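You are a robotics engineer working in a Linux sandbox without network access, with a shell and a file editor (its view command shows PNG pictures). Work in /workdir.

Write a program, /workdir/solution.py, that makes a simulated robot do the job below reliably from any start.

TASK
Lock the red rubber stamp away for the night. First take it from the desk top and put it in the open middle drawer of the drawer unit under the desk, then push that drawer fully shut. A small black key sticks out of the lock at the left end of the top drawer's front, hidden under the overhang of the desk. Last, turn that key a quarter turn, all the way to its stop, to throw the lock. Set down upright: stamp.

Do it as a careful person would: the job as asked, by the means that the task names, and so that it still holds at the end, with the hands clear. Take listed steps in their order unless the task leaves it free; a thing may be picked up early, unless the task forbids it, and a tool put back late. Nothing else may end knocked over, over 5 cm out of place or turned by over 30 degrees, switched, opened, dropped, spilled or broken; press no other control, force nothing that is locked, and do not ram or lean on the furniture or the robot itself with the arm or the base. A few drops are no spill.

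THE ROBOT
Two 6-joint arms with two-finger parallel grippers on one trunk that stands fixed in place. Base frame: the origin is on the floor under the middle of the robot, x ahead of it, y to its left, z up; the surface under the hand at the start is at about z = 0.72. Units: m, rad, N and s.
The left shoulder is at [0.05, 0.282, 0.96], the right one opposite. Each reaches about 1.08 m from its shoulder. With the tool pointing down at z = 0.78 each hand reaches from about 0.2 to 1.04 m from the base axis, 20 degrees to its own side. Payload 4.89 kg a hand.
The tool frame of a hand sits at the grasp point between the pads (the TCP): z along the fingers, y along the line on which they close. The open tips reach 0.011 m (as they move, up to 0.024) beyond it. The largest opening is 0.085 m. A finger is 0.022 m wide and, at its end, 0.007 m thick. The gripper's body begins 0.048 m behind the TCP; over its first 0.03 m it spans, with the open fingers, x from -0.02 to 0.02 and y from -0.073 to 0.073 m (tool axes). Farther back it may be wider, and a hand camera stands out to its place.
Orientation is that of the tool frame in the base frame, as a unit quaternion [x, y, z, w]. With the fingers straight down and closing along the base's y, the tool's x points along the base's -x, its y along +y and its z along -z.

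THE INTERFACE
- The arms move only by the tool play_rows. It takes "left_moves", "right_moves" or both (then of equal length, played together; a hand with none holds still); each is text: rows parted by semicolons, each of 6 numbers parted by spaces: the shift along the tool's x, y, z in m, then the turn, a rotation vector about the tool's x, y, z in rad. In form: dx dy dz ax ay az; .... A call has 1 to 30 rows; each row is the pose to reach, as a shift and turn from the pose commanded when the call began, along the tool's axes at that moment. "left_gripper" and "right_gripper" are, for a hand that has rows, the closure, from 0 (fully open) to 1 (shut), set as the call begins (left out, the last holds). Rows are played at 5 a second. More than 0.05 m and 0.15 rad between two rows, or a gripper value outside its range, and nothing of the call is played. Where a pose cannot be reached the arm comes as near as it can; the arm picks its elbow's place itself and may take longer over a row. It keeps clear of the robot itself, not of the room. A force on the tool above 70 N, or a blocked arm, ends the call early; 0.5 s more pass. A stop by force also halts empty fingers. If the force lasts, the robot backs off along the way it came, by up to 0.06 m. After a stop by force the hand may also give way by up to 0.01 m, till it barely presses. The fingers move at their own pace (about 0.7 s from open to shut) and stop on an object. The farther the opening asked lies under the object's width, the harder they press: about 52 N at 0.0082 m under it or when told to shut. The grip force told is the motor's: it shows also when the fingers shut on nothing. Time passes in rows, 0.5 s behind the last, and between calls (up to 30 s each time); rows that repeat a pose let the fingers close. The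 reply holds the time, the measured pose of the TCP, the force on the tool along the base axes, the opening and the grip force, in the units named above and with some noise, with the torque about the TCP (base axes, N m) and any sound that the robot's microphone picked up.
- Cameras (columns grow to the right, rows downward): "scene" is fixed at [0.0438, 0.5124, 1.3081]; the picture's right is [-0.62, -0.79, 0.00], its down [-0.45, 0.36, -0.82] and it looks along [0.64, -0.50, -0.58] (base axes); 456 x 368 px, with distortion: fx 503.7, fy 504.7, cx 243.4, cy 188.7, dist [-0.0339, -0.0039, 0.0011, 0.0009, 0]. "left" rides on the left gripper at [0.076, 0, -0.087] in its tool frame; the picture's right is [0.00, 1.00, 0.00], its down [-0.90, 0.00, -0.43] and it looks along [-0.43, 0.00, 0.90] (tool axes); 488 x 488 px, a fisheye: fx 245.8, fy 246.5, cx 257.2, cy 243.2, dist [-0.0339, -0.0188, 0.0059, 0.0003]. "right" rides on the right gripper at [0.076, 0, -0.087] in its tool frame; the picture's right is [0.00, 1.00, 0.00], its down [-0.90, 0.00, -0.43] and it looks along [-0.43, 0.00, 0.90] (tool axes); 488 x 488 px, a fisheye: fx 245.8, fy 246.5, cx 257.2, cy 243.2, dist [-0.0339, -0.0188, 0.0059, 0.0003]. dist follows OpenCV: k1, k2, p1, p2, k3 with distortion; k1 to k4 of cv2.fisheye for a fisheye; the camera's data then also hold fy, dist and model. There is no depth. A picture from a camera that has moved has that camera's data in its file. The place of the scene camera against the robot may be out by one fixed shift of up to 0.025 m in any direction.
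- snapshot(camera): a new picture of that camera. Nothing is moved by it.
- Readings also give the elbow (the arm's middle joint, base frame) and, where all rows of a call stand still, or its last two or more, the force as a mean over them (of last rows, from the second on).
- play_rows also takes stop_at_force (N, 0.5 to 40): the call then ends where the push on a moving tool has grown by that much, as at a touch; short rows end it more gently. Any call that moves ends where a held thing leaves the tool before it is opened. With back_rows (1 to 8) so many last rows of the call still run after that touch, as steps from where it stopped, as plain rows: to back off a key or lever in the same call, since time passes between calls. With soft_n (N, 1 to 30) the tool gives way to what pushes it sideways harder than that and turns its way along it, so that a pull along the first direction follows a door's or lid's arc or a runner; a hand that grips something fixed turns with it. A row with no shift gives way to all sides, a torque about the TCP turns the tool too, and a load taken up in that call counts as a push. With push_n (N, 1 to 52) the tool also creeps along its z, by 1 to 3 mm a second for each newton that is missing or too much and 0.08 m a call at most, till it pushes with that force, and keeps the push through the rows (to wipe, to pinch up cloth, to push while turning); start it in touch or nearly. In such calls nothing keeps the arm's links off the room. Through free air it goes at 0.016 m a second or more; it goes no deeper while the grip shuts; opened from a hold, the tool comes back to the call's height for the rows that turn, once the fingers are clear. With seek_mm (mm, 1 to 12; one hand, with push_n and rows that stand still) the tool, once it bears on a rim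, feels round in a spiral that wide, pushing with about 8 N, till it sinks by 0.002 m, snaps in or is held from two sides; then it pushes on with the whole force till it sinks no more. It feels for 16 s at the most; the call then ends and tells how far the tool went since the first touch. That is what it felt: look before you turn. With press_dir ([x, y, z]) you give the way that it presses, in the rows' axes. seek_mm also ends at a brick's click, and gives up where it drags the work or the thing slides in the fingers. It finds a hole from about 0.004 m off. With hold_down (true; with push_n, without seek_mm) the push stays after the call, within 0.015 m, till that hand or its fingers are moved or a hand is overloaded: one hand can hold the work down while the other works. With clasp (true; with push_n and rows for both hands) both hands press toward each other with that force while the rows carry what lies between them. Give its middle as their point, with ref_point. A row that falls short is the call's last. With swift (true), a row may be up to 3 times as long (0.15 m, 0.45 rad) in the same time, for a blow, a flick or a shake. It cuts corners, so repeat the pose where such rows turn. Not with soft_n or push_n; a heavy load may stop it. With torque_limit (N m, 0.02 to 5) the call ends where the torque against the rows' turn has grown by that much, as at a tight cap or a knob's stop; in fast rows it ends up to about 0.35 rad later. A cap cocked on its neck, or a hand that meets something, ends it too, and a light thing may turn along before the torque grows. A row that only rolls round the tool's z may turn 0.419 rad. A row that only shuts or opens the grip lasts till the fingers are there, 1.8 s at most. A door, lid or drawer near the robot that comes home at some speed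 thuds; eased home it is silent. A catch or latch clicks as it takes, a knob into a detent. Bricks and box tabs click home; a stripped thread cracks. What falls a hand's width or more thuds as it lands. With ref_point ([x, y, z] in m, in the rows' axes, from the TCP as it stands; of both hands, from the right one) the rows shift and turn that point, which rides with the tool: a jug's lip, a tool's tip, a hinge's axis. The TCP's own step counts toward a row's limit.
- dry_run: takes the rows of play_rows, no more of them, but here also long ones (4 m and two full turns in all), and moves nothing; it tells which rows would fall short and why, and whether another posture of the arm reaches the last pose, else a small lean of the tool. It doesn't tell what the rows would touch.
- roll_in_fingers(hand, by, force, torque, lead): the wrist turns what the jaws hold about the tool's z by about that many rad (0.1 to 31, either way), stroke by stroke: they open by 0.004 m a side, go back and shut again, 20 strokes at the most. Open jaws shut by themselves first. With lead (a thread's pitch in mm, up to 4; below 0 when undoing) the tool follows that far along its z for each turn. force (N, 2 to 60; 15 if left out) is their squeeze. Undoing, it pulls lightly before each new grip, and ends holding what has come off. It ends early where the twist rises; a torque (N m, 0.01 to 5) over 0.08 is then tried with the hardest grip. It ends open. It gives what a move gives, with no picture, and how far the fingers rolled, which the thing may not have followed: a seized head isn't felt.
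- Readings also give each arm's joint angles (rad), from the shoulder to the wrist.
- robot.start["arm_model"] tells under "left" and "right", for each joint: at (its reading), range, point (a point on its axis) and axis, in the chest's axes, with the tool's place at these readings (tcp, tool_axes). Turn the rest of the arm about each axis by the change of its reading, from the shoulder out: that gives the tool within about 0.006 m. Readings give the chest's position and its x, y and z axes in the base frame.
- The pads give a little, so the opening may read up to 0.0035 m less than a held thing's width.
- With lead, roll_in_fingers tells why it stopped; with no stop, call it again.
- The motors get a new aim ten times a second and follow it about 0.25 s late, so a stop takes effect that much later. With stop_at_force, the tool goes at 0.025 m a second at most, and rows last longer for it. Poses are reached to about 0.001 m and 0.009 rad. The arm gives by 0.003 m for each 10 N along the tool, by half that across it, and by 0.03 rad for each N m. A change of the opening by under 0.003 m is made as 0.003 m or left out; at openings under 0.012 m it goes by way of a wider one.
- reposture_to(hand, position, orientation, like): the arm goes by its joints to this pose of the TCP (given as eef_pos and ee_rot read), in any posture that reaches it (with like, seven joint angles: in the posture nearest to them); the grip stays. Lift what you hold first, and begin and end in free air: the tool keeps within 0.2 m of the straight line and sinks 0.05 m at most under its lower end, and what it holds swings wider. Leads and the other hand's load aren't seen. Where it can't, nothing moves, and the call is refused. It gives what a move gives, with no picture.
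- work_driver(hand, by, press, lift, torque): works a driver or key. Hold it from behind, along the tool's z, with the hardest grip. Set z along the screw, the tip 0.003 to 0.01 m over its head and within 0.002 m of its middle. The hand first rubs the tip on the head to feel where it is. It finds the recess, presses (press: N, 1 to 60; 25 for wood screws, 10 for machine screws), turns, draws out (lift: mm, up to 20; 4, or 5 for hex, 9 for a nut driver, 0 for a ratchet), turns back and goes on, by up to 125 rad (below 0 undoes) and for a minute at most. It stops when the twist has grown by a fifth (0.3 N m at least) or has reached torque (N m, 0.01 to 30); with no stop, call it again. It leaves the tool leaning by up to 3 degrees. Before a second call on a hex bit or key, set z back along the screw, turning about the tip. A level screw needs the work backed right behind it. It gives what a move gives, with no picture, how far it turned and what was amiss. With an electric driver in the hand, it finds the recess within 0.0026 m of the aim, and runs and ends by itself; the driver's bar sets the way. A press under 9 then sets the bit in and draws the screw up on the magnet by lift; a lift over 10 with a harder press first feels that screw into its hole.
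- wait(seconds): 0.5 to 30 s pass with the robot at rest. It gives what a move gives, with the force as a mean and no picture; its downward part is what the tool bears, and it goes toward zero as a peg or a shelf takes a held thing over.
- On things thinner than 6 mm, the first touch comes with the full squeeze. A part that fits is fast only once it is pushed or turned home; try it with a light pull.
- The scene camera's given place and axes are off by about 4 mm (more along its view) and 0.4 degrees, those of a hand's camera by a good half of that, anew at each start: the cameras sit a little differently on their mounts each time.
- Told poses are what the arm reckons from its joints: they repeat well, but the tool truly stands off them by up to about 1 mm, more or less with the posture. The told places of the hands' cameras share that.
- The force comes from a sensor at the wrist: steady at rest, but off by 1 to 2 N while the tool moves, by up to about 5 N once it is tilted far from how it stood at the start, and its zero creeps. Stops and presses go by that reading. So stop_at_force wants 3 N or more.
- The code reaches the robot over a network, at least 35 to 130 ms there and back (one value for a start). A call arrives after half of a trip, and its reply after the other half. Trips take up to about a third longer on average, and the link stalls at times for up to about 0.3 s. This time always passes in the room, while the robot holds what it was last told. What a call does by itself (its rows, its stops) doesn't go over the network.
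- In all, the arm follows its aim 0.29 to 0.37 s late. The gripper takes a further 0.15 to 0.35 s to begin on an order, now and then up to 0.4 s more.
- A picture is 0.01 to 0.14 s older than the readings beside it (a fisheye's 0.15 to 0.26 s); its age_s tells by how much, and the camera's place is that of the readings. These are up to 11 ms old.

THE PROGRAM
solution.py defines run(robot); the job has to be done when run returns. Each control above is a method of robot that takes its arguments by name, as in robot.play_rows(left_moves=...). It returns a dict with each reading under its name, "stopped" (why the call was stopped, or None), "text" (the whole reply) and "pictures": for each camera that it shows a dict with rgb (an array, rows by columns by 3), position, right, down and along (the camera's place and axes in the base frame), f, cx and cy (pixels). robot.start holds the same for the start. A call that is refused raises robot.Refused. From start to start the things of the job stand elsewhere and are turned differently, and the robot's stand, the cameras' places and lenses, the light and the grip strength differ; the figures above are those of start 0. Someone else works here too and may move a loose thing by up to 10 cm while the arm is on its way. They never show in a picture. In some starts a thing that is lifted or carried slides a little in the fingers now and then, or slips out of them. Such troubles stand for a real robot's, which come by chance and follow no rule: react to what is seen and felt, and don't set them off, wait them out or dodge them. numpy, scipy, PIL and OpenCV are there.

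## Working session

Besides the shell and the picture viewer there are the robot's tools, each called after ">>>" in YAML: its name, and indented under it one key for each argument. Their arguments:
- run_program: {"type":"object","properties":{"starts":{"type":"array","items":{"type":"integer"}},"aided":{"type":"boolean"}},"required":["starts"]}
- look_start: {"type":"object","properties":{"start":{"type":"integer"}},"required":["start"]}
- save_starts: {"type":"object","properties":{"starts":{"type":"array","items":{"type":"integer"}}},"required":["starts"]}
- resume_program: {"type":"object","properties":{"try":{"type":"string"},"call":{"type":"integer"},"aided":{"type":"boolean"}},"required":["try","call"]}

Start 0 reads:
time_s: 0.0
left_eef_pos: [0.7048, 0.2375, 0.9629]
left_ee_rot: [0.0, 1.0, 0.0, 0.0]
left_ft_force: [0.0, 0.0, 0.0]
left_torque: [0.0, 0.0, 0.0]
left_gripper_width: 0.0852
left_finger_force: 0.0
left_joint angles: [0.073, 0.461, 0.0, 1.464, 1.925, 1.571, 0.075]
left_elbow: [0.2479, 0.3992, 1.3409]
right_eef_pos: [0.7395, -0.2792, 0.9056]
right_ee_rot: [0.0, 1.0, 0.0, 0.0]
right_ft_force: [0.0, 0.0, 0.0]
right_torque: [0.0, 0.0, 0.0]
right_gripper_width: 0.0852
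right_finger_force: 0.0
right_joint angles: [0.01, 0.567, 0.0, 1.456, 2.023, 1.571, 0.01]
right_elbow: [0.2882, -0.411, 1.3191]
chest position: [-0.0001, -0.0, 0.96]
chest axes: [[1.0, -0.0002, 0.0], [0.0002, 1.0, 0.0], [0.0, 0.0, 1.0]]
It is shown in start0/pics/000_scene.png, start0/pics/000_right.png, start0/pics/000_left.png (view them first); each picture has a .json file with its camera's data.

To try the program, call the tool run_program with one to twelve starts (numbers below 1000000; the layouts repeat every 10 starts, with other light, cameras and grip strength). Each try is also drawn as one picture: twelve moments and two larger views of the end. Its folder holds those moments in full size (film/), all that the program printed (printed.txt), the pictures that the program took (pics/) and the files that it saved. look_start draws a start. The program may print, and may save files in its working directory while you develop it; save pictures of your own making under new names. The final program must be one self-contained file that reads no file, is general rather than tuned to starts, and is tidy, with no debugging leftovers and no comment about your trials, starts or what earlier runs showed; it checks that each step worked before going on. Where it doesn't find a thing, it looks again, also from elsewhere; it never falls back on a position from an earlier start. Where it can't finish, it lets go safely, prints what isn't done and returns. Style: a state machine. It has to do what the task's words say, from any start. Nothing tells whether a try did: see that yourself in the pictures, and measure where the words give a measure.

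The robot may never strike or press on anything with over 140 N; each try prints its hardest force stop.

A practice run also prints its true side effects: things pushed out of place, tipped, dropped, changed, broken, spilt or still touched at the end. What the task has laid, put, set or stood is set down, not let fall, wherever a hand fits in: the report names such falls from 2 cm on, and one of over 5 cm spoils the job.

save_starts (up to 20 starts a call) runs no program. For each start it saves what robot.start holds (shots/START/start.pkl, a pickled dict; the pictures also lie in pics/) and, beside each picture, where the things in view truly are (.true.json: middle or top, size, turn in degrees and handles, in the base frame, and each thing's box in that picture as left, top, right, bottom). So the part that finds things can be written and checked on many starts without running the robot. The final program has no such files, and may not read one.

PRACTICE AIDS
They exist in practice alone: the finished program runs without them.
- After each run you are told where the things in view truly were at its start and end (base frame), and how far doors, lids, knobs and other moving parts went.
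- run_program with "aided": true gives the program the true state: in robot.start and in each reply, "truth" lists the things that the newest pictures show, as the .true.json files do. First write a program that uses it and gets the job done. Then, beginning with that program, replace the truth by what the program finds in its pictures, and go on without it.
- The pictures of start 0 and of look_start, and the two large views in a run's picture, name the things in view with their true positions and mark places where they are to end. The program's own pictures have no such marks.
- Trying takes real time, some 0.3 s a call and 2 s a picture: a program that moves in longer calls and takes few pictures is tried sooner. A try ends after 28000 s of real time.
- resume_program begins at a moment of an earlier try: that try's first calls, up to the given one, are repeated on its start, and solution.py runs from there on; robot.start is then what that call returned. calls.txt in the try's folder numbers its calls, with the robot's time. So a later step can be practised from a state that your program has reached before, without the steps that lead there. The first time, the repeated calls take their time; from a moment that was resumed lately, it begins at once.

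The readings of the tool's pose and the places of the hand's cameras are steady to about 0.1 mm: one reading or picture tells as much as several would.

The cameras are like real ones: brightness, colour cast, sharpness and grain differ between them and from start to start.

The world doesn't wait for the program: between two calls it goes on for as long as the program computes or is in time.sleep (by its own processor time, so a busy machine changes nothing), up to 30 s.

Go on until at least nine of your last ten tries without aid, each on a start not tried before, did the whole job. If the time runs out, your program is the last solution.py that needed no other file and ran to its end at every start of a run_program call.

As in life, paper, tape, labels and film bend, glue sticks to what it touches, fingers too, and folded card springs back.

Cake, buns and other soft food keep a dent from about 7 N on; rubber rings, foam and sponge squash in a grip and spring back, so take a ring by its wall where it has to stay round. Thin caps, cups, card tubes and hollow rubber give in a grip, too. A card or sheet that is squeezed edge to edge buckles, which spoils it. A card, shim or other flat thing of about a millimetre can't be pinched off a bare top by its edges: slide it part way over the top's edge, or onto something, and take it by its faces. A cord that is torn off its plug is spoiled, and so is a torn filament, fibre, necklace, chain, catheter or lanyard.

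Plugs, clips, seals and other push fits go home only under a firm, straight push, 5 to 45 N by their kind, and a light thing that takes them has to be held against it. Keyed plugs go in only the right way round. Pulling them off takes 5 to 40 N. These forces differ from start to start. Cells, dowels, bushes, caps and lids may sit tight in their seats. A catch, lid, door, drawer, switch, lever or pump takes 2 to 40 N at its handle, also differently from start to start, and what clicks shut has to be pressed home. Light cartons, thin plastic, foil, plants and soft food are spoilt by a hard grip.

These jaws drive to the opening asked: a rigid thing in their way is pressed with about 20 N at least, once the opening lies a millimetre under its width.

```bash
cd /workdir; ls -laR . | head -50; cat start0/pics/*.json; nproc; python3 -V
```

```text
.:
total 16
drwxr-xr-x  4 agent agent 4096 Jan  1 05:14 .
drwxr-xr-x 22 root  root  4096 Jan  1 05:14 ..
drwxr-xr-x  2 agent agent 4096 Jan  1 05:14 pics
drwxr-xr-x  3 agent agent 4096 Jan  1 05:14 start0

./pics:
total 8
drwxr-xr-x 2 agent agent 4096 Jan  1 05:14 .
drwxr-xr-x 4 agent agent 4096 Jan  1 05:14 ..

./start0:
total 12
drwxr-xr-x 3 agent agent 4096 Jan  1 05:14 .
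drwxr-xr-x 4 agent agent 4096 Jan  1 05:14 ..
drwxr-xr-x 2 agent agent 4096 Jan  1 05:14 pics

./start0/pics:
total 964
drwxr-xr-x 2 agent agent   4096 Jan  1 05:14 .
drwxr-xr-x 3 agent agent   4096 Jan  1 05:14 ..
-rw-r--r-- 1 agent agent    273 Jan  1  1970 000_left.json
-rw-r--r-- 1 agent agent 298990 Jan  1  1970 000_left.png
-rw-r--r-- 1 agent agent    274 Jan  1  1970 000_right.json
-rw-r--r-- 1 agent agent 369706 Jan  1  1970 000_right.png
-rw-r--r-- 1 agent agent    278 Jan  1  1970 000_scene.json
-rw-r--r-- 1 agent agent 291128 Jan  1  1970 000_scene.png
{"position": [0.6293, 0.2367, 1.0504], "right": [-0.0008, 1.0, -0.0001], "down": [0.9025, 0.0008, 0.4307], "along": [0.4307, 0.0003, -0.9025], "f": 245.8, "cx": 257.2, "cy": 243.2, "fy": 246.5, "dist": [-0.0339, -0.0188, 0.0059, 0.0003], "model": "fisheye", "age_s": 0.179}{"position": [0.6635, -0.2786, 0.9937], "right": [-0.0002, 1.0, 0.0008], "down": [0.9025, -0.0002, 0.4308], "along": [0.4308, 0.0009, -0.9025], "f": 245.8, "cx": 257.2, "cy": 243.2, "fy": 246.5, "dist": [-0.0339, -0.0188, 0.0059, 0.0003], "model": "fisheye", "age_s": 0.185}{"position": [0.0438, 0.5124, 1.3081], "right": [-0.6166, -0.7873, 0.0], "down": [-0.4538, 0.3554, -0.8171], "along": [0.6433, -0.5038, -0.5764], "f": 503.7, "cx": 243.4, "cy": 188.7, "fy": 504.7, "dist": [-0.0339, -0.0039, 0.0011, 0.0009, 0], "model": "radial", "age_s": 0.052}2
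Python 3.13.15
```

View /workdir/start0/pics/000_scene.png

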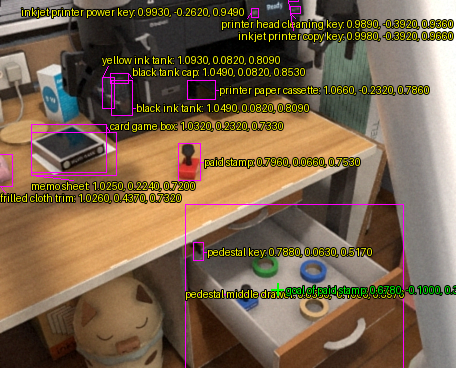

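View /workdir/start0/pics/000_right.png

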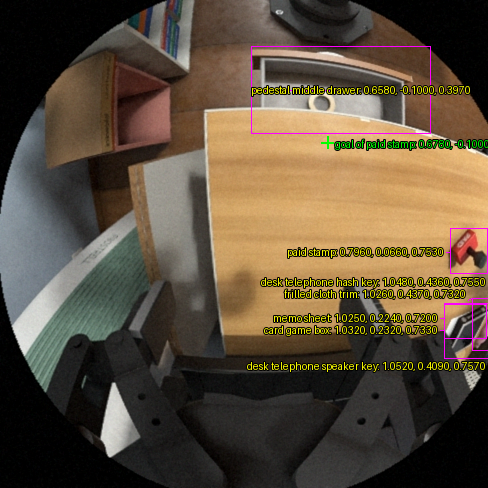

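View /workdir/start0/pics/000_left.png

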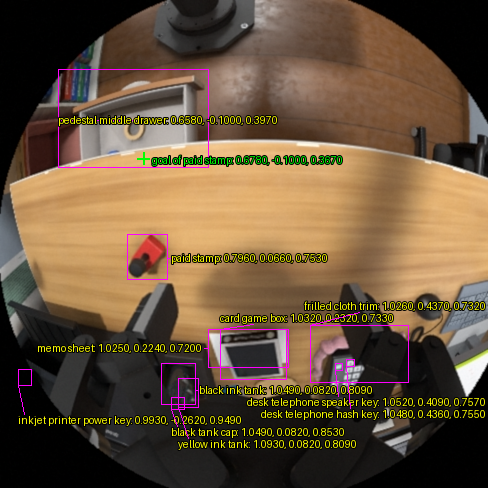

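>>> save_starts:
  starts: [0,1,2,3,4,5,6,7,8,9,10,11,12,13,14,15,16,17,18,19]

```text
shots/0: start.pkl, pics/000_scene.true.json, pics/000_right.true.json, pics/000_left.true.json
shots/1: start.pkl, pics/000_scene.true.json, pics/000_right.true.json, pics/000_left.true.json
shots/2: start.pkl, pics/000_scene.true.json, pics/000_right.true.json, pics/000_left.true.json
shots/3: start.pkl, pics/000_scene.true.json, pics/000_right.true.json, pics/000_left.true.json
shots/4: start.pkl, pics/000_scene.true.json, pics/000_right.true.json, pics/000_left.true.json
shots/5: start.pkl, pics/000_scene.true.json, pics/000_right.true.json, pics/000_left.true.json
shots/6: start.pkl, pics/000_scene.true.json, pics/000_right.true.json, pics/000_left.true.json
shots/7: start.pkl, pics/000_scene.true.json, pics/000_right.true.json, pics/000_left.true.json
shots/8: start.pkl, pics/000_scene.true.json, pics/000_right.true.json, pics/000_left.true.json
shots/9: start.pkl, pics/000_scene.true.json, pics/000_right.true.json, pics/000_left.true.json
shots/10: start.pkl, pics/000_scene.true.json, pics/000_right.true.json, pics/000_left.true.json
shots/11: start.pkl, pics/000_scene.true.json, pics/000_right.true.json, pics/000_left.true.json
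shots/12: start.pkl, pics/000_scene.true.json, pics/000_right.true.json, pics/000_left.true.json
shots/13: start.pkl, pics/000_scene.true.json, pics/000_right.true.json, pics/000_left.true.json
shots/14: start.pkl, pics/000_scene.true.json, pics/000_right.true.json, pics/000_left.true.json
shots/15: start.pkl, pics/000_scene.true.json, pics/000_right.true.json, pics/000_left.true.json
shots/16: start.pkl, pics/000_scene.true.json, pics/000_right.true.json, pics/000_left.true.json
shots/17: start.pkl, pics/000_scene.true.json, pics/000_right.true.json, pics/000_left.true.json
shots/18: start.pkl, pics/000_scene.true.json, pics/000_right.true.json, pics/000_left.true.json
shots/19: start.pkl, pics/000_scene.true.json, pics/000_right.true.json, pics/000_left.true.json
```

```bash
cd /workdir; ls shots/0 shots/0/pics; cat shots/0/pics/000_scene.true.json; echo; python3 -c "
import pickle,pprint
d=pickle.load(open('shots/0/start.pkl','rb'))
for k,v in d.items():
    if k=='pictures':
        for c,p in v.items(): print(c,{a:(b if a!='rgb' else b.shape) for a,b in p.items()})
    else: print(k); pprint.pprint(v,width=160)
"
```

```text
shots/0:
pics
start.pkl

shots/0/pics:
000_left.json
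000_left.png
000_left.true.json
000_right.json
000_right.png
000_right.true.json
000_scene.json
000_scene.png
000_scene.true.json
{"time_s": 0.0, "things": [{"name": "paid stamp", "centre": [0.796, 0.066, 0.753], "size": [0.054, 0.034, 0.067], "yaw": -45.0, "tilt": 0, "foot_top_z": [0.72, 0.787], "box": [178, 143, 200, 180]}, {"name": "inside of the pedestal middle drawer", "top": [0.678, -0.1, 0.367], "size": [0.32, 0.34], "yaw": -90.0}, {"name": "pedestal middle drawer", "centre": [0.658, -0.1, 0.397], "handles": [[0.446, -0.1, 0.41]], "moves": "slides", "axis": [-1.0, 0.0, 0.0], "now": 0.34, "shut_open": [0.0, 0.36], "box": [185, 204, 403, 390]}, {"name": "pedestal key", "centre": [0.788, 0.063, 0.517], "handles": [[0.786, 0.063, 0.517]], "moves": "turns", "axis": [1.0, 0.0, 0.0], "pivot": [0.808, 0.063, 0.517], "now": 0.0, "shut_open": [0.0, 90.0], "box": [193, 242, 203, 260]}, {"name": "inkjet printer power key", "centre": [0.993, -0.262, 0.949], "handles": [[0.992, -0.262, 0.949]], "moves": "slides", "axis": [0.96, 0.0, -0.27], "now": -0.0, "shut_open": [0.0, 0.002], "box": [251, 8, 258, 17]}, {"name": "printer head cleaning key", "centre": [0.989, -0.392, 0.936], "handles": [[0.988, -0.392, 0.936]], "moves": "slides", "axis": [0.96, 0.0, -0.27], "now": -0.0, "shut_open": [0.0, 0.002], "box": [290, 6, 300, 13]}, {"name": "inkjet printer copy key", "centre": [0.998, -0.392, 0.966], "handles": [[0.997, -0.392, 0.966]], "moves": "slides", "axis": [0.96, 0.0, -0.27], "now": -0.0, "shut_open": [0.0, 0.002], "box": [288, -7, 298, 1]}, {"name": "printer paper cassette", "centre": [1.066, -0.232, 0.786], "handles": [[0.974, -0.232, 0.785]], "moves": "slides", "axis": [-1.0, 0.0, 0.0], "now": 0.0, "shut_open": [0.0, 0.3], "box": [187, 80, 215, 99]}, {"name": "black tank cap",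 "centre": [1.049, 0.082, 0.853], "size": [0.039, 0.039, 0.01], "yaw": -90.0, "tilt": 0, "foot_top_z": [0.848, 0.858], "box": [110, 73, 128, 83]}, {"name": "card game box", "centre": [1.032, 0.232, 0.733], "size": [0.108, 0.125, 0.026], "yaw": -81.0, "tilt": 0, "foot_top_z": [0.72, 0.746], "box": [31, 124, 106, 172]}, {"name": "memo sheet", "centre": [1.025, 0.224, 0.72], "corners": [[1.088, 0.155, 0.721], [1.072, 0.304, 0.72], [0.963, 0.293, 0.72], [0.978, 0.143, 0.72]], "top_z": 0.721, "own_corners": [[0.963, 0.293, 0.72], [0.978, 0.143, 0.72], [1.088, 0.155, 0.721], [1.072, 0.304, 0.72]], "lies_open": 1.0, "box": [31, 132, 116, 175]}, {"name": "black ink tank", "centre": [1.049, 0.082, 0.809], "size": [0.041, 0.041, 0.078], "yaw": -90.0, "tilt": 0, "foot_top_z": [0.77, 0.848], "box": [111, 80, 132, 115]}, {"name": "desk telephone speaker key", "centre": [1.052, 0.409, 0.757], "handles": [[1.052, 0.409, 0.758]], "moves": "slides", "axis": [0.37, 0.0, -0.93], "now": -0.0, "shut_open": [0.0, 0.002]}, {"name": "frilled cloth trim", "centre": [1.026, 0.437, 0.732], "corners": [[1.134, 0.378, 0.728], [1.014, 0.577, 0.72], [0.991, 0.529, 0.722], [1.006, 0.366, 0.725]], "top_z": 0.751, "box": [-1, 154, 12, 186]}, {"name": "yellow ink tank", "centre": [1.093, 0.082, 0.809], "size": [0.041, 0.041, 0.078], "yaw": -90.0, "tilt": 0, "foot_top_z": [0.77, 0.848], "box": [102, 77, 114, 108]}, {"name": "desk telephone hash key", "centre": [1.048, 0.436, 0.755], "handles": [[1.047, 0.436, 0.756]], "moves": "slides", "axis": [0.37, 0.0, -0.93], "now": -0.0, "shut_open": [0.0, 0.002]}]}
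stopped
None
text
('time_s: 0.0\n'
 'left_eef_pos: [0.7048, 0.2375, 0.9629]\n'
 'left_ee_rot: [0.0, 1.0, 0.0, 0.0]\n'
 'left_ft_force: [0.0, 0.0, 0.0]\n'
 'left_torque: [0.0, 0.0, 0.0]\n'
 'left_gripper_width: 0.0852\n'
 'left_finger_force: 0.0\n'
 'left_joint angles: [0.073, 0.461, 0.0, 1.464, 1.925, 1.571, 0.075]\n'
 'left_elbow: [0.2479, 0.3992, 1.3409]\n'
 'right_eef_pos: [0.7395, -0.2792, 0.9056]\n'
 'right_ee_rot: [0.0, 1.0, 0.0, 0.0]\n'
 'right_ft_force: [0.0, 0.0, 0.0]\n'
 'right_torque: [0.0, 0.0, 0.0]\n'
 'right_gripper_width: 0.0852\n'
 'right_finger_force: 0.0\n'
 'right_joint angles: [0.01, 0.567, 0.0, 1.456, 2.023, 1.571, 0.01]\n'
 'right_elbow: [0.2882, -0.411, 1.3191]\n'
 'chest position: [-0.0001, -0.0, 0.96]\n'
 'chest axes: [[1.0, -0.0002, 0.0], [0.0002, 1.0, 0.0], [0.0, 0.0, 1.0]]')
time_s
0.0
left_eef_pos
[0.7048, 0.2375, 0.9629]
left_ee_rot
[0.0, 1.0, 0.0, 0.0]
left_ft_force
[0.0, 0.0, 0.0]
left_torque
[0.0, 0.0, 0.0]
left_gripper_width
0.0852
left_finger_force
0.0
left_joint angles
[0.073, 0.461, 0.0, 1.464, 1.925, 1.571, 0.075]
left_elbow
[0.2479, 0.3992, 1.3409]
right_eef_pos
[0.7395, -0.2792, 0.9056]
right_ee_rot
[0.0, 1.0, 0.0, 0.0]
right_ft_force
[0.0, 0.0, 0.0]
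right_torque
[0.0, 0.0, 0.0]
right_gripper_width
0.0852
right_finger_force
0.0
right_joint angles
[0.01, 0.567, 0.0, 1.456, 2.023, 1.571, 0.01]
right_elbow
[0.2882, -0.411, 1.3191]
chest position
[-0.0001, -0.0, 0.96]
chest axes
[[1.0, -0.0002, 0.0], [0.0002, 1.0, 0.0], [0.0, 0.0, 1.0]]
scene {'position': array([0.0438, 0.5124, 1.3081]), 'right': array([-0.6166, -0.7873,  0.    ]), 'down': array([-0.4538,  0.3554, -0.8171]), 'along': array([ 0.6433, -0.5038, -0.5764]), 'f': 503.7, 'cx': 243.4, 'cy': 188.7, 'fy': 504.7, 'dist': array([-0.0339, -0.0039,  0.0011,  0.0009,  0.    ]), 'model': 'radial', 'age_s': 0.052, 'rgb': (368, 456, 3)}
right {'position': array([ 0.6635, -0.2786,  0.9937]), 'right': array([-2.e-04,  1.e+00,  8.e-04]), 'down': array([ 9.025e-01, -2.000e-04,  4.308e-01]), 'along': array([ 4.308e-01,  9.000e-04, -9.025e-01]), 'f': 245.8, 'cx': 257.2, 'cy': 243.2, 'fy': 246.5, 'dist': array([-0.0339, -0.0188,  0.0059,  0.0003]), 'model': 'fisheye', 'age_s': 0.185, 'rgb': (488, 488, 3)}
left {'position': array([0.6293, 0.2367, 1.0504]), 'right': array([-8.e-04,  1.e+00, -1.e-04]), 'down': array([9.025e-01, 8.000e-04, 4.307e-01]), 'along': array([ 4.307e-01,  3.000e-04, -9.025e-01]), 'f': 245.8, 'cx': 257.2, 'cy': 243.2, 'fy': 246.5, 'dist': array([-0.0339, -0.0188,  0.0059,  0.0003]), 'model': 'fisheye', 'age_s': 0.179, 'rgb': (488, 488, 3)}
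arm_model
{'left': {'at': [0.07418, 0.46042, 0.0, 1.46451, 1.92527, 1.57027, 0.0747],
          'axis': [[0.0, 0.0, -1.0],
                   [0.074, 0.9973, 0.0],
                   [0.0, 0.0, 0.0],
                   [0.074, 0.9973, 0.0],
                   [-0.074, -0.9973, 0.0],
                   [0.9973, -0.074, 0.0005],
                   [-0.0004, 0.0005, 1.0]],
          'point': [[0.06, 0.42, 0.0],
                    [0.0498, 0.2824, 0.0],
                    [0.0498, 0.2824, 0.0],
                    [0.2478, 0.399, 0.3808],
                    [0.6145, 0.3718, 0.2448],
                    [0.605, 0.2452, 0.2448],
                    [0.7048, 0.2377, 0.1449]],
          'range': [[-2.96706, 2.96706], [-1.65806, 1.95477], [0.0, 0.0], [0.03491, 2.86234], [-1.15192, 4.76475], [-2.96706, 2.96706], [-3.05433, 3.05433]],
          'slides': [False, False, False, False, False, False, False],
          'tcp': [0.7049, 0.2376, 0.0028],
          'tool_axes': [[-1.0, -0.0005, -0.0004], [-0.0005, 1.0, -0.0005], [0.0004, -0.0005, -1.0]]},
 'right': {'at': [0.01012, 0.56636, 0.0, 1.4563, 2.02336, 1.57062, 0.01047],
           'axis': [[0.0, 0.0, 1.0],
                    [-0.0101, 0.9999, 0.0],
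                    [0.0, 0.0, 0.0],
                    [-0.0101, 0.9999, 0.0],
                    [0.0101, -0.9999, 0.0],
                    [-0.9999, -0.0101, -0.0008],
                    [0.0008, 0.0002, -1.0]],
           'point': [[0.06, -0.42, 0.0],
                     [0.0586, -0.282, 0.0],
                     [0.0586, -0.282, 0.0],
                     [0.288, -0.4107, 0.3586],
                     [0.6406, -0.4071, 0.1875],
                     [0.6393, -0.2801, 0.1875],
                     [0.7394, -0.2791, 0.0875]],
           'range': [[-2.96706, 2.96706], [-1.65806, 1.95477], [0.0, 0.0], [0.03491, 2.86234], [-1.15192, 4.76475], [-2.96706, 2.96706], [-3.05433, 3.05433]],
           'slides': [False, False, False, False, False, False, False],
           'tcp': [0.7395, -0.2791, -0.0545],
           'tool_axes': [[-1.0, 0.0003, -0.0008], [0.0003, 1.0, 0.0002], [0.0008, 0.0002, -1.0]]}}
```

```bash
cd /workdir; python3 -c "
import json,pickle
for s in range(20):
    d=pickle.load(open(f'shots/{s}/start.pkl','rb'))
    T={}
    for c in ['scene','left','right']:
        for t in json.load(open(f'shots/{s}/pics/000_{c}.true.json'))['things']: T.setdefault(t['name'],t)
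    print('==',s,d['left_eef_pos'],d['right_eef_pos'],d['pictures']['scene']['position'],d['pictures']['scene']['along'],d['pictures']['scene']['f'],d['pictures']['scene']['rgb'].shape,d['pictures']['left']['f'],d['pictures']['left']['rgb'].shape,d['chest position'])
    for n,t in T.items():
        if 'stamp' in n or 'pedestal' in n: print('   ',{k:v for k,v in t.items() if k not in('box','moves')})
    print('   ',[n for n in T if not('stamp' in n or 'pedestal' in n)])
"
python3 -c "
from PIL import Image
for c in ['scene','left','right']:
  for h in range(2):
    W=Image.new('RGB',(5*500,2*500))
    for s in range(10):
        im=Image.open(f'/workdir/shots/{s+10*h}/pics/000_{c}.png'); im.thumbnail((500,500)); W.paste(im,((s%5)*500,(s//5)*500))
    W.save(f'/workdir/m_{c}{h}.png')
"
```

```text
== 0 [0.7048, 0.2375, 0.9629] [0.7395, -0.2792, 0.9056] [0.0438 0.5124 1.3081] [ 0.6433 -0.5038 -0.5764] 503.7 (368, 456, 3) 245.8 (488, 488, 3) [-0.0001, -0.0, 0.96]
    {'name': 'paid stamp', 'centre': [0.796, 0.066, 0.753], 'size': [0.054, 0.034, 0.067], 'yaw': -45.0, 'tilt': 0, 'foot_top_z': [0.72, 0.787]}
    {'name': 'inside of the pedestal middle drawer', 'top': [0.678, -0.1, 0.367], 'size': [0.32, 0.34], 'yaw': -90.0}
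    {'name': 'pedestal middle drawer', 'centre': [0.658, -0.1, 0.397], 'handles': [[0.446, -0.1, 0.41]], 'axis': [-1.0, 0.0, 0.0], 'now': 0.34, 'shut_open': [0.0, 0.36]}
    {'name': 'pedestal key', 'centre': [0.788, 0.063, 0.517], 'handles': [[0.786, 0.063, 0.517]], 'axis': [1.0, 0.0, 0.0], 'pivot': [0.808, 0.063, 0.517], 'now': 0.0, 'shut_open': [0.0, 90.0]}
    ['inkjet printer power key', 'printer head cleaning key', 'inkjet printer copy key', 'printer paper cassette', 'black tank cap', 'card game box', 'memo sheet', 'black ink tank', 'desk telephone speaker key', 'frilled cloth trim', 'yellow ink tank', 'desk telephone hash key']
== 1 [0.6248, 0.2392, 1.0094] [0.6332, -0.284, 0.9681] [0.1031 0.8354 0.8867] [ 0.5998 -0.7762 -0.1941] 425.0 (368, 456, 3) 245.8 (488, 488, 3) [-0.0, -0.0001, 0.96]
    {'name': 'paid stamp', 'centre': [0.876, 0.275, 0.753], 'size': [0.054, 0.034, 0.067], 'yaw': -73.0, 'tilt': 0, 'foot_top_z': [0.72, 0.787]}
    {'name': 'inside of the pedestal middle drawer', 'top': [0.678, -0.1, 0.367], 'size': [0.32, 0.34], 'yaw': -90.0}
    {'name': 'pedestal middle drawer', 'centre': [0.658, -0.1, 0.397], 'handles': [[0.446, -0.1, 0.41]], 'axis': [-1.0, 0.0, 0.0], 'now': 0.34, 'shut_open': [0.0, 0.36]}
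    {'name': 'pedestal key', 'centre': [0.788, 0.063, 0.517], 'handles': [[0.786, 0.063, 0.517]], 'axis': [1.0, 0.0, 0.0], 'pivot': [0.808, 0.063, 0.517], 'now': 0.0, 'shut_open': [0.0, 90.0]}
    ['inkjet printer power key', 'printer head cleaning key', 'inkjet printer copy key']
== 2 [0.6121, 0.3163, 0.9444] [0.7014, -0.3612, 0.9884] [ 0.162  -0.7498  1.2205] [ 0.4607  0.7318 -0.5022] 413.7 (368, 456, 3) 245.8 (488, 488, 3) [-0.0, 0.0001, 0.9601]
    {'name': 'paid stamp', 'centre': [0.723, 0.263, 0.753], 'size': [0.054, 0.034, 0.067], 'yaw': -68.0, 'tilt': 0, 'foot_top_z': [0.72, 0.787]}
    {'name': 'inside of the pedestal middle drawer', 'top': [0.678, -0.15, 0.367], 'size': [0.32, 0.34], 'yaw': -90.0}
    {'name': 'pedestal middle drawer', 'centre': [0.658, -0.15, 0.397], 'handles': [[0.446, -0.15, 0.41]], 'axis': [-1.0, 0.0, 0.0], 'now': 0.34, 'shut_open': [0.0, 0.36]}
    {'name': 'pedestal key', 'centre': [0.788, 0.013, 0.517], 'handles': [[0.786, 0.013, 0.517]], 'axis': [1.0, 0.0, 0.0], 'pivot': [0.808, 0.013, 0.517], 'now': 0.0, 'shut_open': [0.0, 90.0]}
    ['inkjet printer power key', 'printer paper cassette']
== 3 [0.6483, 0.3411, 0.9747] [0.57, -0.3049, 0.9786] [0.0909 0.7573 1.1635] [ 0.5401 -0.7079 -0.4551] 455.4 (368, 456, 3) 245.8 (488, 488, 3) [-0.0001, 0.0003, 0.96]
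    {'name': 'paid stamp', 'centre': [0.781, 0.066, 0.753], 'size': [0.054, 0.034, 0.067], 'yaw': 152.0, 'tilt': 0, 'foot_top_z': [0.72, 0.787]}
    {'name': 'inside of the pedestal middle drawer', 'top': [0.628, -0.1, 0.367], 'size': [0.32, 0.34], 'yaw': -90.0}
    {'name': 'pedestal middle drawer', 'centre': [0.608, -0.1, 0.397], 'handles': [[0.396, -0.1, 0.41]], 'axis': [-1.0, 0.0, 0.0], 'now': 0.34, 'shut_open': [0.0, 0.36]}
    {'name': 'pedestal key', 'centre': [0.738, 0.063, 0.517], 'handles': [[0.736, 0.063, 0.517]], 'axis': [1.0, 0.0, 0.0], 'pivot': [0.758, 0.063, 0.517], 'now': 0.0, 'shut_open': [0.0, 90.0]}
    ['inkjet printer power key', 'printer head cleaning key', 'inkjet printer copy key', 'frilled cloth trim', 'desk telephone speaker key', 'desk telephone hash key', 'card game box', 'desk telephone zero key', 'memo sheet', 'desk telephone star key', 'desk telephone nine key', 'computer mouse']
== 4 [0.6522, 0.3097, 0.9272] [0.6372, -0.2744, 0.9498] [0.037  0.4727 1.3892] [ 0.6305 -0.3523 -0.6917] 509.2 (368, 456, 3) 245.8 (488, 488, 3) [-0.0002, -0.0001, 0.96]
    {'name': 'paid stamp', 'centre': [0.756, 0.123, 0.753], 'size': [0.054, 0.034, 0.067], 'yaw': 79.0, 'tilt': 0, 'foot_top_z': [0.72, 0.787]}
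    {'name': 'inside of the pedestal middle drawer', 'top': [0.678, -0.1, 0.367], 'size': [0.32, 0.34], 'yaw': -90.0}
    {'name': 'pedestal middle drawer', 'centre': [0.658, -0.1, 0.397], 'handles': [[0.446, -0.1, 0.41]], 'axis': [-1.0, 0.0, 0.0], 'now': 0.34, 'shut_open': [0.0, 0.36]}
    {'name': 'pedestal key', 'centre': [0.788, 0.063, 0.517], 'handles': [[0.786, 0.063, 0.517]], 'axis': [1.0, 0.0, 0.0], 'pivot': [0.808, 0.063, 0.517], 'now': 0.0, 'shut_open': [0.0, 90.0]}
    ['card game box', 'memo sheet', 'frilled cloth trim', 'desk telephone speaker key', 'desk telephone hash key']
== 5 [0.654, 0.2597, 0.9551] [0.667, -0.3886, 0.995] [ 0.0986 -0.721   1.2639] [ 0.5179  0.6582 -0.5463] 421.8 (368, 456, 3) 245.8 (488, 488, 3) [0.0001, -0.0001, 0.96]
    {'name': 'paid stamp', 'centre': [0.638, 0.173, 0.753], 'size': [0.054, 0.034, 0.067], 'yaw': 57.0, 'tilt': 0, 'foot_top_z': [0.72, 0.787]}
    {'name': 'inside of the pedestal middle drawer', 'top': [0.628, -0.15, 0.367], 'size': [0.32, 0.34], 'yaw': -90.0}
    {'name': 'pedestal middle drawer', 'centre': [0.608, -0.15, 0.397], 'handles': [[0.396, -0.15, 0.41]], 'axis': [-1.0, 0.0, 0.0], 'now': 0.34, 'shut_open': [0.0, 0.36]}
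    {'name': 'pedestal key', 'centre': [0.738, 0.013, 0.517], 'handles': [[0.736, 0.013, 0.517]], 'axis': [1.0, 0.0, 0.0], 'pivot': [0.758, 0.013, 0.517], 'now': 0.0, 'shut_open': [0.0, 90.0]}
    ['printer head cleaning key', 'card game box', 'memo sheet', 'frilled cloth trim', 'desk telephone speaker key', 'desk telephone hash key', 'printer paper cassette', 'desk telephone zero key', 'black tank cap', 'desk telephone nine key', 'desk telephone star key', 'desk telephone eight key']
== 6 [0.6456, 0.2338, 0.9365] [0.5992, -0.324, 0.9549] [0.0322 0.564  1.2834] [ 0.5824 -0.5834 -0.566 ] 502.4 (368, 456, 3) 245.8 (488, 488, 3) [-0.0, 0.0, 0.9599]
    {'name': 'paid stamp', 'centre': [0.629, -0.01, 0.753], 'size': [0.054, 0.034, 0.067], 'yaw': -163.0, 'tilt': 0, 'foot_top_z': [0.72, 0.787]}
    {'name': 'inside of the pedestal middle drawer', 'top': [0.578, -0.1, 0.367], 'size': [0.32, 0.34], 'yaw': -90.0}
    {'name': 'pedestal middle drawer', 'centre': [0.558, -0.1, 0.397], 'handles': [[0.346, -0.1, 0.41]], 'axis': [-1.0, 0.0, 0.0], 'now': 0.34, 'shut_open': [0.0, 0.36]}
    {'name': 'pedestal key', 'centre': [0.688, 0.063, 0.517], 'handles': [[0.686, 0.063, 0.517]], 'axis': [1.0, 0.0, 0.0], 'pivot': [0.708, 0.063, 0.517], 'now': 0.0, 'shut_open': [0.0, 90.0]}
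    ['printer head cleaning key', 'inkjet printer power key', 'inkjet printer copy key', 'card game box', 'memo sheet', 'black ink tank', 'desk telephone speaker key', 'yellow ink tank', 'frilled cloth trim', 'desk telephone hash key', 'printer paper cassette', 'desk telephone nine key']
== 7 [0.7062, 0.3004, 0.9736] [0.5391, -0.2523, 0.9333] [0.16   0.7699 1.1653] [ 0.4131 -0.7971 -0.4404] 483.1 (368, 456, 3) 245.8 (488, 488, 3) [0.0, -0.0001, 0.96]
    {'name': 'paid stamp', 'centre': [0.754, -0.02, 0.753], 'size': [0.054, 0.034, 0.067], 'yaw': -16.0, 'tilt': 0, 'foot_top_z': [0.72, 0.787]}
    {'name': 'inside of the pedestal middle drawer', 'top': [0.678, -0.15, 0.367], 'size': [0.32, 0.34], 'yaw': -90.0}
    {'name': 'pedestal middle drawer', 'centre': [0.658, -0.15, 0.397], 'handles': [[0.446, -0.15, 0.41]], 'axis': [-1.0, 0.0, 0.0], 'now': 0.34, 'shut_open': [0.0, 0.36]}
    {'name': 'pedestal key', 'centre': [0.788, 0.013, 0.517], 'handles': [[0.786, 0.013, 0.517]], 'axis': [1.0, 0.0, 0.0], 'pivot': [0.808, 0.013, 0.517], 'now': 0.0, 'shut_open': [0.0, 90.0]}
    ['frilled cloth trim', 'desk telephone hash key', 'desk telephone zero key', 'card game box', 'desk telephone star key', 'computer mouse', 'desk telephone nine key', 'memo sheet', 'desk telephone eight key', 'desk telephone seven key', 'desk telephone six key', 'desk telephone five key']
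== 8 [0.5914, 0.1208, 0.9896] [0.5187, -0.3486, 0.9286] [0.1232 0.6182 1.1959] [ 0.4354 -0.7469 -0.5025] 441.8 (368, 456, 3) 245.8 (488, 488, 3) [-0.0002, -0.0001, 0.9599]
    {'name': 'paid stamp', 'centre': [0.63, -0.139, 0.753], 'size': [0.054, 0.034, 0.067], 'yaw': 41.0, 'tilt': 0, 'foot_top_z': [0.72, 0.787]}
    {'name': 'inside of the pedestal middle drawer', 'top': [0.578, -0.2, 0.367], 'size': [0.32, 0.34], 'yaw': -90.0}
    {'name': 'pedestal middle drawer', 'centre': [0.558, -0.2, 0.397], 'handles': [[0.346, -0.2, 0.41]], 'axis': [-1.0, 0.0, 0.0], 'now': 0.34, 'shut_open': [0.0, 0.36]}
    {'name': 'pedestal key', 'centre': [0.688, -0.037, 0.517], 'handles': [[0.686, -0.037, 0.517]], 'axis': [1.0, 0.0, 0.0], 'pivot': [0.708, -0.037, 0.517], 'now': 0.0, 'shut_open': [0.0, 90.0]}
    ['inkjet printer power key', 'printer head cleaning key', 'inkjet printer copy key', 'black tank cap', 'black ink tank', 'card game box', 'memo sheet', 'yellow tank cap']
== 9 [0.6573, 0.3337, 0.9159] [0.6871, -0.2508, 0.9441] [0.0379 1.1092 1.3341] [ 0.4131 -0.784  -0.4634] 509.2 (368, 456, 3) 245.8 (488, 488, 3) [-0.0001, -0.0, 0.96]
    {'name': 'paid stamp', 'centre': [0.617, 0.118, 0.753], 'size': [0.054, 0.034, 0.067], 'yaw': 67.0, 'tilt': 0, 'foot_top_z': [0.72, 0.787]}
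    {'name': 'inside of the pedestal middle drawer', 'top': [0.628, -0.1, 0.367], 'size': [0.32, 0.34], 'yaw': -90.0}
    {'name': 'pedestal middle drawer', 'centre': [0.608, -0.1, 0.397], 'handles': [[0.396, -0.1, 0.41]], 'axis': [-1.0, 0.0, 0.0], 'now': 0.34, 'shut_open': [0.0, 0.36]}
    {'name': 'pedestal key', 'centre': [0.738, 0.063, 0.517], 'handles': [[0.736, 0.063, 0.517]], 'axis': [1.0, 0.0, 0.0], 'pivot': [0.758, 0.063, 0.517], 'now': 0.0, 'shut_open': [0.0, 90.0]}
    ['printer paper cassette', 'frilled cloth trim', 'card game box', 'desk telephone speaker key', 'memo sheet', 'desk telephone hash key', 'desk telephone zero key', 'desk telephone star key', 'desk telephone nine key', 'computer mouse', 'desk telephone eight key', 'desk telephone seven key']
== 10 [0.5676, 0.1846, 0.9304] [0.6208, -0.2997, 0.9247] [0.2148 0.671  1.1788] [ 0.3501 -0.7841 -0.5125] 438.4 (368, 456, 3) 245.8 (488, 488, 3) [0.0002, -0.0, 0.9602]
    {'name': 'paid stamp', 'centre': [0.796, 0.066, 0.753], 'size': [0.054, 0.034, 0.067], 'yaw': -45.0, 'tilt': 0, 'foot_top_z': [0.72, 0.787]}
    {'name': 'inside of the pedestal middle drawer', 'top': [0.678, -0.1, 0.367], 'size': [0.32, 0.34], 'yaw': -90.0}
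    {'name': 'pedestal middle drawer', 'centre': [0.658, -0.1, 0.397], 'handles': [[0.446, -0.1, 0.41]], 'axis': [-1.0, 0.0, 0.0], 'now': 0.34, 'shut_open': [0.0, 0.36]}
    {'name': 'pedestal key', 'centre': [0.788, 0.063, 0.517], 'handles': [[0.786, 0.063, 0.517]], 'axis': [1.0, 0.0, 0.0], 'pivot': [0.808, 0.063, 0.517], 'now': 0.0, 'shut_open': [0.0, 90.0]}
    ['inkjet printer power key', 'printer head cleaning key', 'inkjet printer copy key']
== 11 [0.6018, 0.3629, 0.9902] [0.6714, -0.2494, 1.0056] [0.0769 0.6383 1.2991] [ 0.6225 -0.5726 -0.5335] 509.2 (368, 456, 3) 245.8 (488, 488, 3) [-0.0, -0.0, 0.9598]
    {'name': 'paid stamp', 'centre': [0.876, 0.275, 0.753], 'size': [0.054, 0.034, 0.067], 'yaw': -73.0, 'tilt': 0, 'foot_top_z': [0.72, 0.787]}
    {'name': 'inside of the pedestal middle drawer', 'top': [0.678, -0.1, 0.367], 'size': [0.32, 0.34], 'yaw': -90.0}
    {'name': 'pedestal middle drawer', 'centre': [0.658, -0.1, 0.397], 'handles': [[0.446, -0.1, 0.41]], 'axis': [-1.0, 0.0, 0.0], 'now': 0.34, 'shut_open': [0.0, 0.36]}
    {'name': 'pedestal key', 'centre': [0.788, 0.063, 0.517], 'handles': [[0.786, 0.063, 0.517]], 'axis': [1.0, 0.0, 0.0], 'pivot': [0.808, 0.063, 0.517], 'now': 0.0, 'shut_open': [0.0, 90.0]}
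    ['inkjet printer power key', 'printer head cleaning key', 'inkjet printer copy key']
== 12 [0.6659, 0.2291, 0.9309] [0.6239, -0.2466, 0.9784] [0.2247 0.7872 1.1737] [ 0.3424 -0.8212 -0.4564] 489.4 (368, 456, 3) 245.8 (488, 488, 3) [0.0001, 0.0, 0.9602]
    {'name': 'paid stamp', 'centre': [0.723, 0.263, 0.753], 'size': [0.054, 0.034, 0.067], 'yaw': -68.0, 'tilt': 0, 'foot_top_z': [0.72, 0.787]}
    {'name': 'inside of the pedestal middle drawer', 'top': [0.678, -0.15, 0.367], 'size': [0.32, 0.34], 'yaw': -90.0}
    {'name': 'pedestal middle drawer', 'centre': [0.658, -0.15, 0.397], 'handles': [[0.446, -0.15, 0.41]], 'axis': [-1.0, 0.0, 0.0], 'now': 0.34, 'shut_open': [0.0, 0.36]}
    {'name': 'pedestal key', 'centre': [0.788, 0.013, 0.517], 'handles': [[0.786, 0.013, 0.517]], 'axis': [1.0, 0.0, 0.0], 'pivot': [0.808, 0.013, 0.517], 'now': 0.0, 'shut_open': [0.0, 90.0]}
    ['printer head cleaning key', 'card game box', 'memo sheet', 'inkjet printer copy key', 'black tank cap', 'frilled cloth trim', 'desk telephone speaker key', 'desk telephone hash key', 'black ink tank']
== 13 [0.5882, 0.2232, 0.9818] [0.7051, -0.3673, 0.937] [0.215  0.6795 1.1484] [ 0.4156 -0.7592 -0.5009] 428.5 (368, 456, 3) 245.8 (488, 488, 3) [-0.0001, 0.0002, 0.9602]
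    {'name': 'paid stamp', 'centre': [0.781, 0.066, 0.753], 'size': [0.054, 0.034, 0.067], 'yaw': 152.0, 'tilt': 0, 'foot_top_z': [0.72, 0.787]}
    {'name': 'inside of the pedestal middle drawer', 'top': [0.628, -0.1, 0.367], 'size': [0.32, 0.34], 'yaw': -90.0}
    {'name': 'pedestal middle drawer', 'centre': [0.608, -0.1, 0.397], 'handles': [[0.396, -0.1, 0.41]], 'axis': [-1.0, 0.0, 0.0], 'now': 0.34, 'shut_open': [0.0, 0.36]}
    {'name': 'pedestal key', 'centre': [0.738, 0.063, 0.517], 'handles': [[0.736, 0.063, 0.517]], 'axis': [1.0, 0.0, 0.0], 'pivot': [0.758, 0.063, 0.517], 'now': 0.0, 'shut_open': [0.0, 90.0]}
    ['printer head cleaning key', 'inkjet printer copy key', 'inkjet printer power key', 'printer paper cassette']
== 14 [0.6984, 0.362, 0.9074] [0.5745, -0.1788, 0.9389] [0.0484 0.6596 1.2995] [ 0.6196 -0.5718 -0.5377] 509.2 (368, 456, 3) 245.8 (488, 488, 3) [0.0, -0.0001, 0.9598]
    {'name': 'paid stamp', 'centre': [0.756, 0.123, 0.753], 'size': [0.054, 0.034, 0.067], 'yaw': 79.0, 'tilt': 0, 'foot_top_z': [0.72, 0.787]}
    {'name': 'inside of the pedestal middle drawer', 'top': [0.678, -0.1, 0.367], 'size': [0.32, 0.34], 'yaw': -90.0}
    {'name': 'pedestal middle drawer', 'centre': [0.658, -0.1, 0.397], 'handles': [[0.446, -0.1, 0.41]], 'axis': [-1.0, 0.0, 0.0], 'now': 0.34, 'shut_open': [0.0, 0.36]}
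    {'name': 'pedestal key', 'centre': [0.788, 0.063, 0.517], 'handles': [[0.786, 0.063, 0.517]], 'axis': [1.0, 0.0, 0.0], 'pivot': [0.808, 0.063, 0.517], 'now': 0.0, 'shut_open': [0.0, 90.0]}
    ['frilled cloth trim', 'desk telephone speaker key', 'desk telephone hash key', 'computer mouse', 'desk telephone zero key', 'desk telephone star key', 'card game box', 'memo sheet', 'desk telephone eight key', 'desk telephone seven key', 'desk telephone four key', 'inkjet printer power key']
== 15 [0.5329, 0.1734, 0.9855] [0.5214, -0.2057, 0.9738] [-0.0489  0.9036  1.4075] [ 0.4684 -0.7028 -0.5354] 509.2 (368, 456, 3) 245.8 (488, 488, 3) [-0.0, 0.0001, 0.96]
    {'name': 'paid stamp', 'centre': [0.638, 0.173, 0.753], 'size': [0.054, 0.034, 0.067], 'yaw': 57.0, 'tilt': 0, 'foot_top_z': [0.72, 0.787]}
    {'name': 'inside of the pedestal middle drawer', 'top': [0.628, -0.15, 0.367], 'size': [0.32, 0.34], 'yaw': -90.0}
    {'name': 'pedestal middle drawer', 'centre': [0.608, -0.15, 0.397], 'handles': [[0.396, -0.15, 0.41]], 'axis': [-1.0, 0.0, 0.0], 'now': 0.34, 'shut_open': [0.0, 0.36]}
    {'name': 'pedestal key', 'centre': [0.738, 0.013, 0.517], 'handles': [[0.736, 0.013, 0.517]], 'axis': [1.0, 0.0, 0.0], 'pivot': [0.758, 0.013, 0.517], 'now': 0.0, 'shut_open': [0.0, 90.0]}
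    []
== 16 [0.5857, 0.2121, 0.9132] [0.6771, -0.3936, 0.982] [ 0.1141 -0.6067  1.3843] [ 0.478   0.4755 -0.7385] 501.8 (368, 456, 3) 245.8 (488, 488, 3) [-0.0001, -0.0001, 0.9601]
    {'name': 'paid stamp', 'centre': [0.629, -0.01, 0.753], 'size': [0.054, 0.034, 0.067], 'yaw': -163.0, 'tilt': 0, 'foot_top_z': [0.72, 0.787]}
    {'name': 'inside of the pedestal middle drawer', 'top': [0.578, -0.1, 0.367], 'size': [0.32, 0.34], 'yaw': -90.0}
    {'name': 'pedestal middle drawer', 'centre': [0.558, -0.1, 0.397], 'handles': [[0.346, -0.1, 0.41]], 'axis': [-1.0, 0.0, 0.0], 'now': 0.34, 'shut_open': [0.0, 0.36]}
    ['inkjet printer power key', 'printer paper cassette', 'black tank cap', 'memo sheet', 'card game box', 'black ink tank', 'desk telephone speaker key', 'frilled cloth trim']
== 17 [0.6712, 0.29, 0.9312] [0.7015, -0.2919, 0.9256] [0.0941 0.7215 1.1732] [ 0.5523 -0.7017 -0.4501] 474.1 (368, 456, 3) 245.8 (488, 488, 3) [0.0, 0.0001, 0.96]
    {'name': 'paid stamp', 'centre': [0.754, -0.02, 0.753], 'size': [0.054, 0.034, 0.067], 'yaw': -16.0, 'tilt': 0, 'foot_top_z': [0.72, 0.787]}
    {'name': 'inside of the pedestal middle drawer', 'top': [0.678, -0.15, 0.367], 'size': [0.32, 0.34], 'yaw': -90.0}
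    {'name': 'pedestal middle drawer', 'centre': [0.658, -0.15, 0.397], 'handles': [[0.446, -0.15, 0.41]], 'axis': [-1.0, 0.0, 0.0], 'now': 0.34, 'shut_open': [0.0, 0.36]}
    {'name': 'pedestal key', 'centre': [0.788, 0.013, 0.517], 'handles': [[0.786, 0.013, 0.517]], 'axis': [1.0, 0.0, 0.0], 'pivot': [0.808, 0.013, 0.517], 'now': 0.0, 'shut_open': [0.0, 90.0]}
    ['inkjet printer power key', 'printer head cleaning key', 'inkjet printer copy key', 'printer paper cassette', 'frilled cloth trim', 'desk telephone speaker key', 'card game box', 'desk telephone hash key', 'memo sheet', 'computer mouse', 'desk telephone zero key', 'desk telephone star key']
== 18 [0.643, 0.0682, 0.9651] [0.5327, -0.353, 0.9272] [-0.0964 -0.9495  1.5432] [ 0.4606  0.5917 -0.6616] 509.2 (368, 456, 3) 245.8 (488, 488, 3) [-0.0001, -0.0001, 0.9599]
    {'name': 'paid stamp', 'centre': [0.63, -0.139, 0.753], 'size': [0.054, 0.034, 0.067], 'yaw': 41.0, 'tilt': 0, 'foot_top_z': [0.72, 0.787]}
    {'name': 'inside of the pedestal middle drawer', 'top': [0.578, -0.2, 0.367], 'size': [0.32, 0.34], 'yaw': -90.0}
    {'name': 'pedestal middle drawer', 'centre': [0.558, -0.2, 0.397], 'handles': [[0.346, -0.2, 0.41]], 'axis': [-1.0, 0.0, 0.0], 'now': 0.34, 'shut_open': [0.0, 0.36]}
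    ['black tank cap', 'black ink tank', 'inkjet printer power key', 'card game box', 'yellow tank cap', 'memo sheet', 'printer head cleaning key', 'inkjet printer copy key', 'yellow ink tank', 'ink tank block', 'desk telephone speaker key']
== 19 [0.6109, 0.2722, 0.9343] [0.7462, -0.2849, 0.9417] [0.2253 0.6783 1.3048] [ 0.3811 -0.7053 -0.5977] 461.9 (368, 456, 3) 245.8 (488, 488, 3) [-0.0001, 0.0001, 0.96]
    {'name': 'paid stamp', 'centre': [0.617, 0.118, 0.753], 'size': [0.054, 0.034, 0.067], 'yaw': 67.0, 'tilt': 0, 'foot_top_z': [0.72, 0.787]}
    {'name': 'inside of the pedestal middle drawer', 'top': [0.628, -0.1, 0.367], 'size': [0.32, 0.34], 'yaw': -90.0}
    {'name': 'pedestal middle drawer', 'centre': [0.608, -0.1, 0.397], 'handles': [[0.396, -0.1, 0.41]], 'axis': [-1.0, 0.0, 0.0], 'now': 0.34, 'shut_open': [0.0, 0.36]}
    ['scanner lid', 'card game box', 'memo sheet', 'trip notice', 'inkjet printer', 'black tank cap', 'frilled cloth trim']
```

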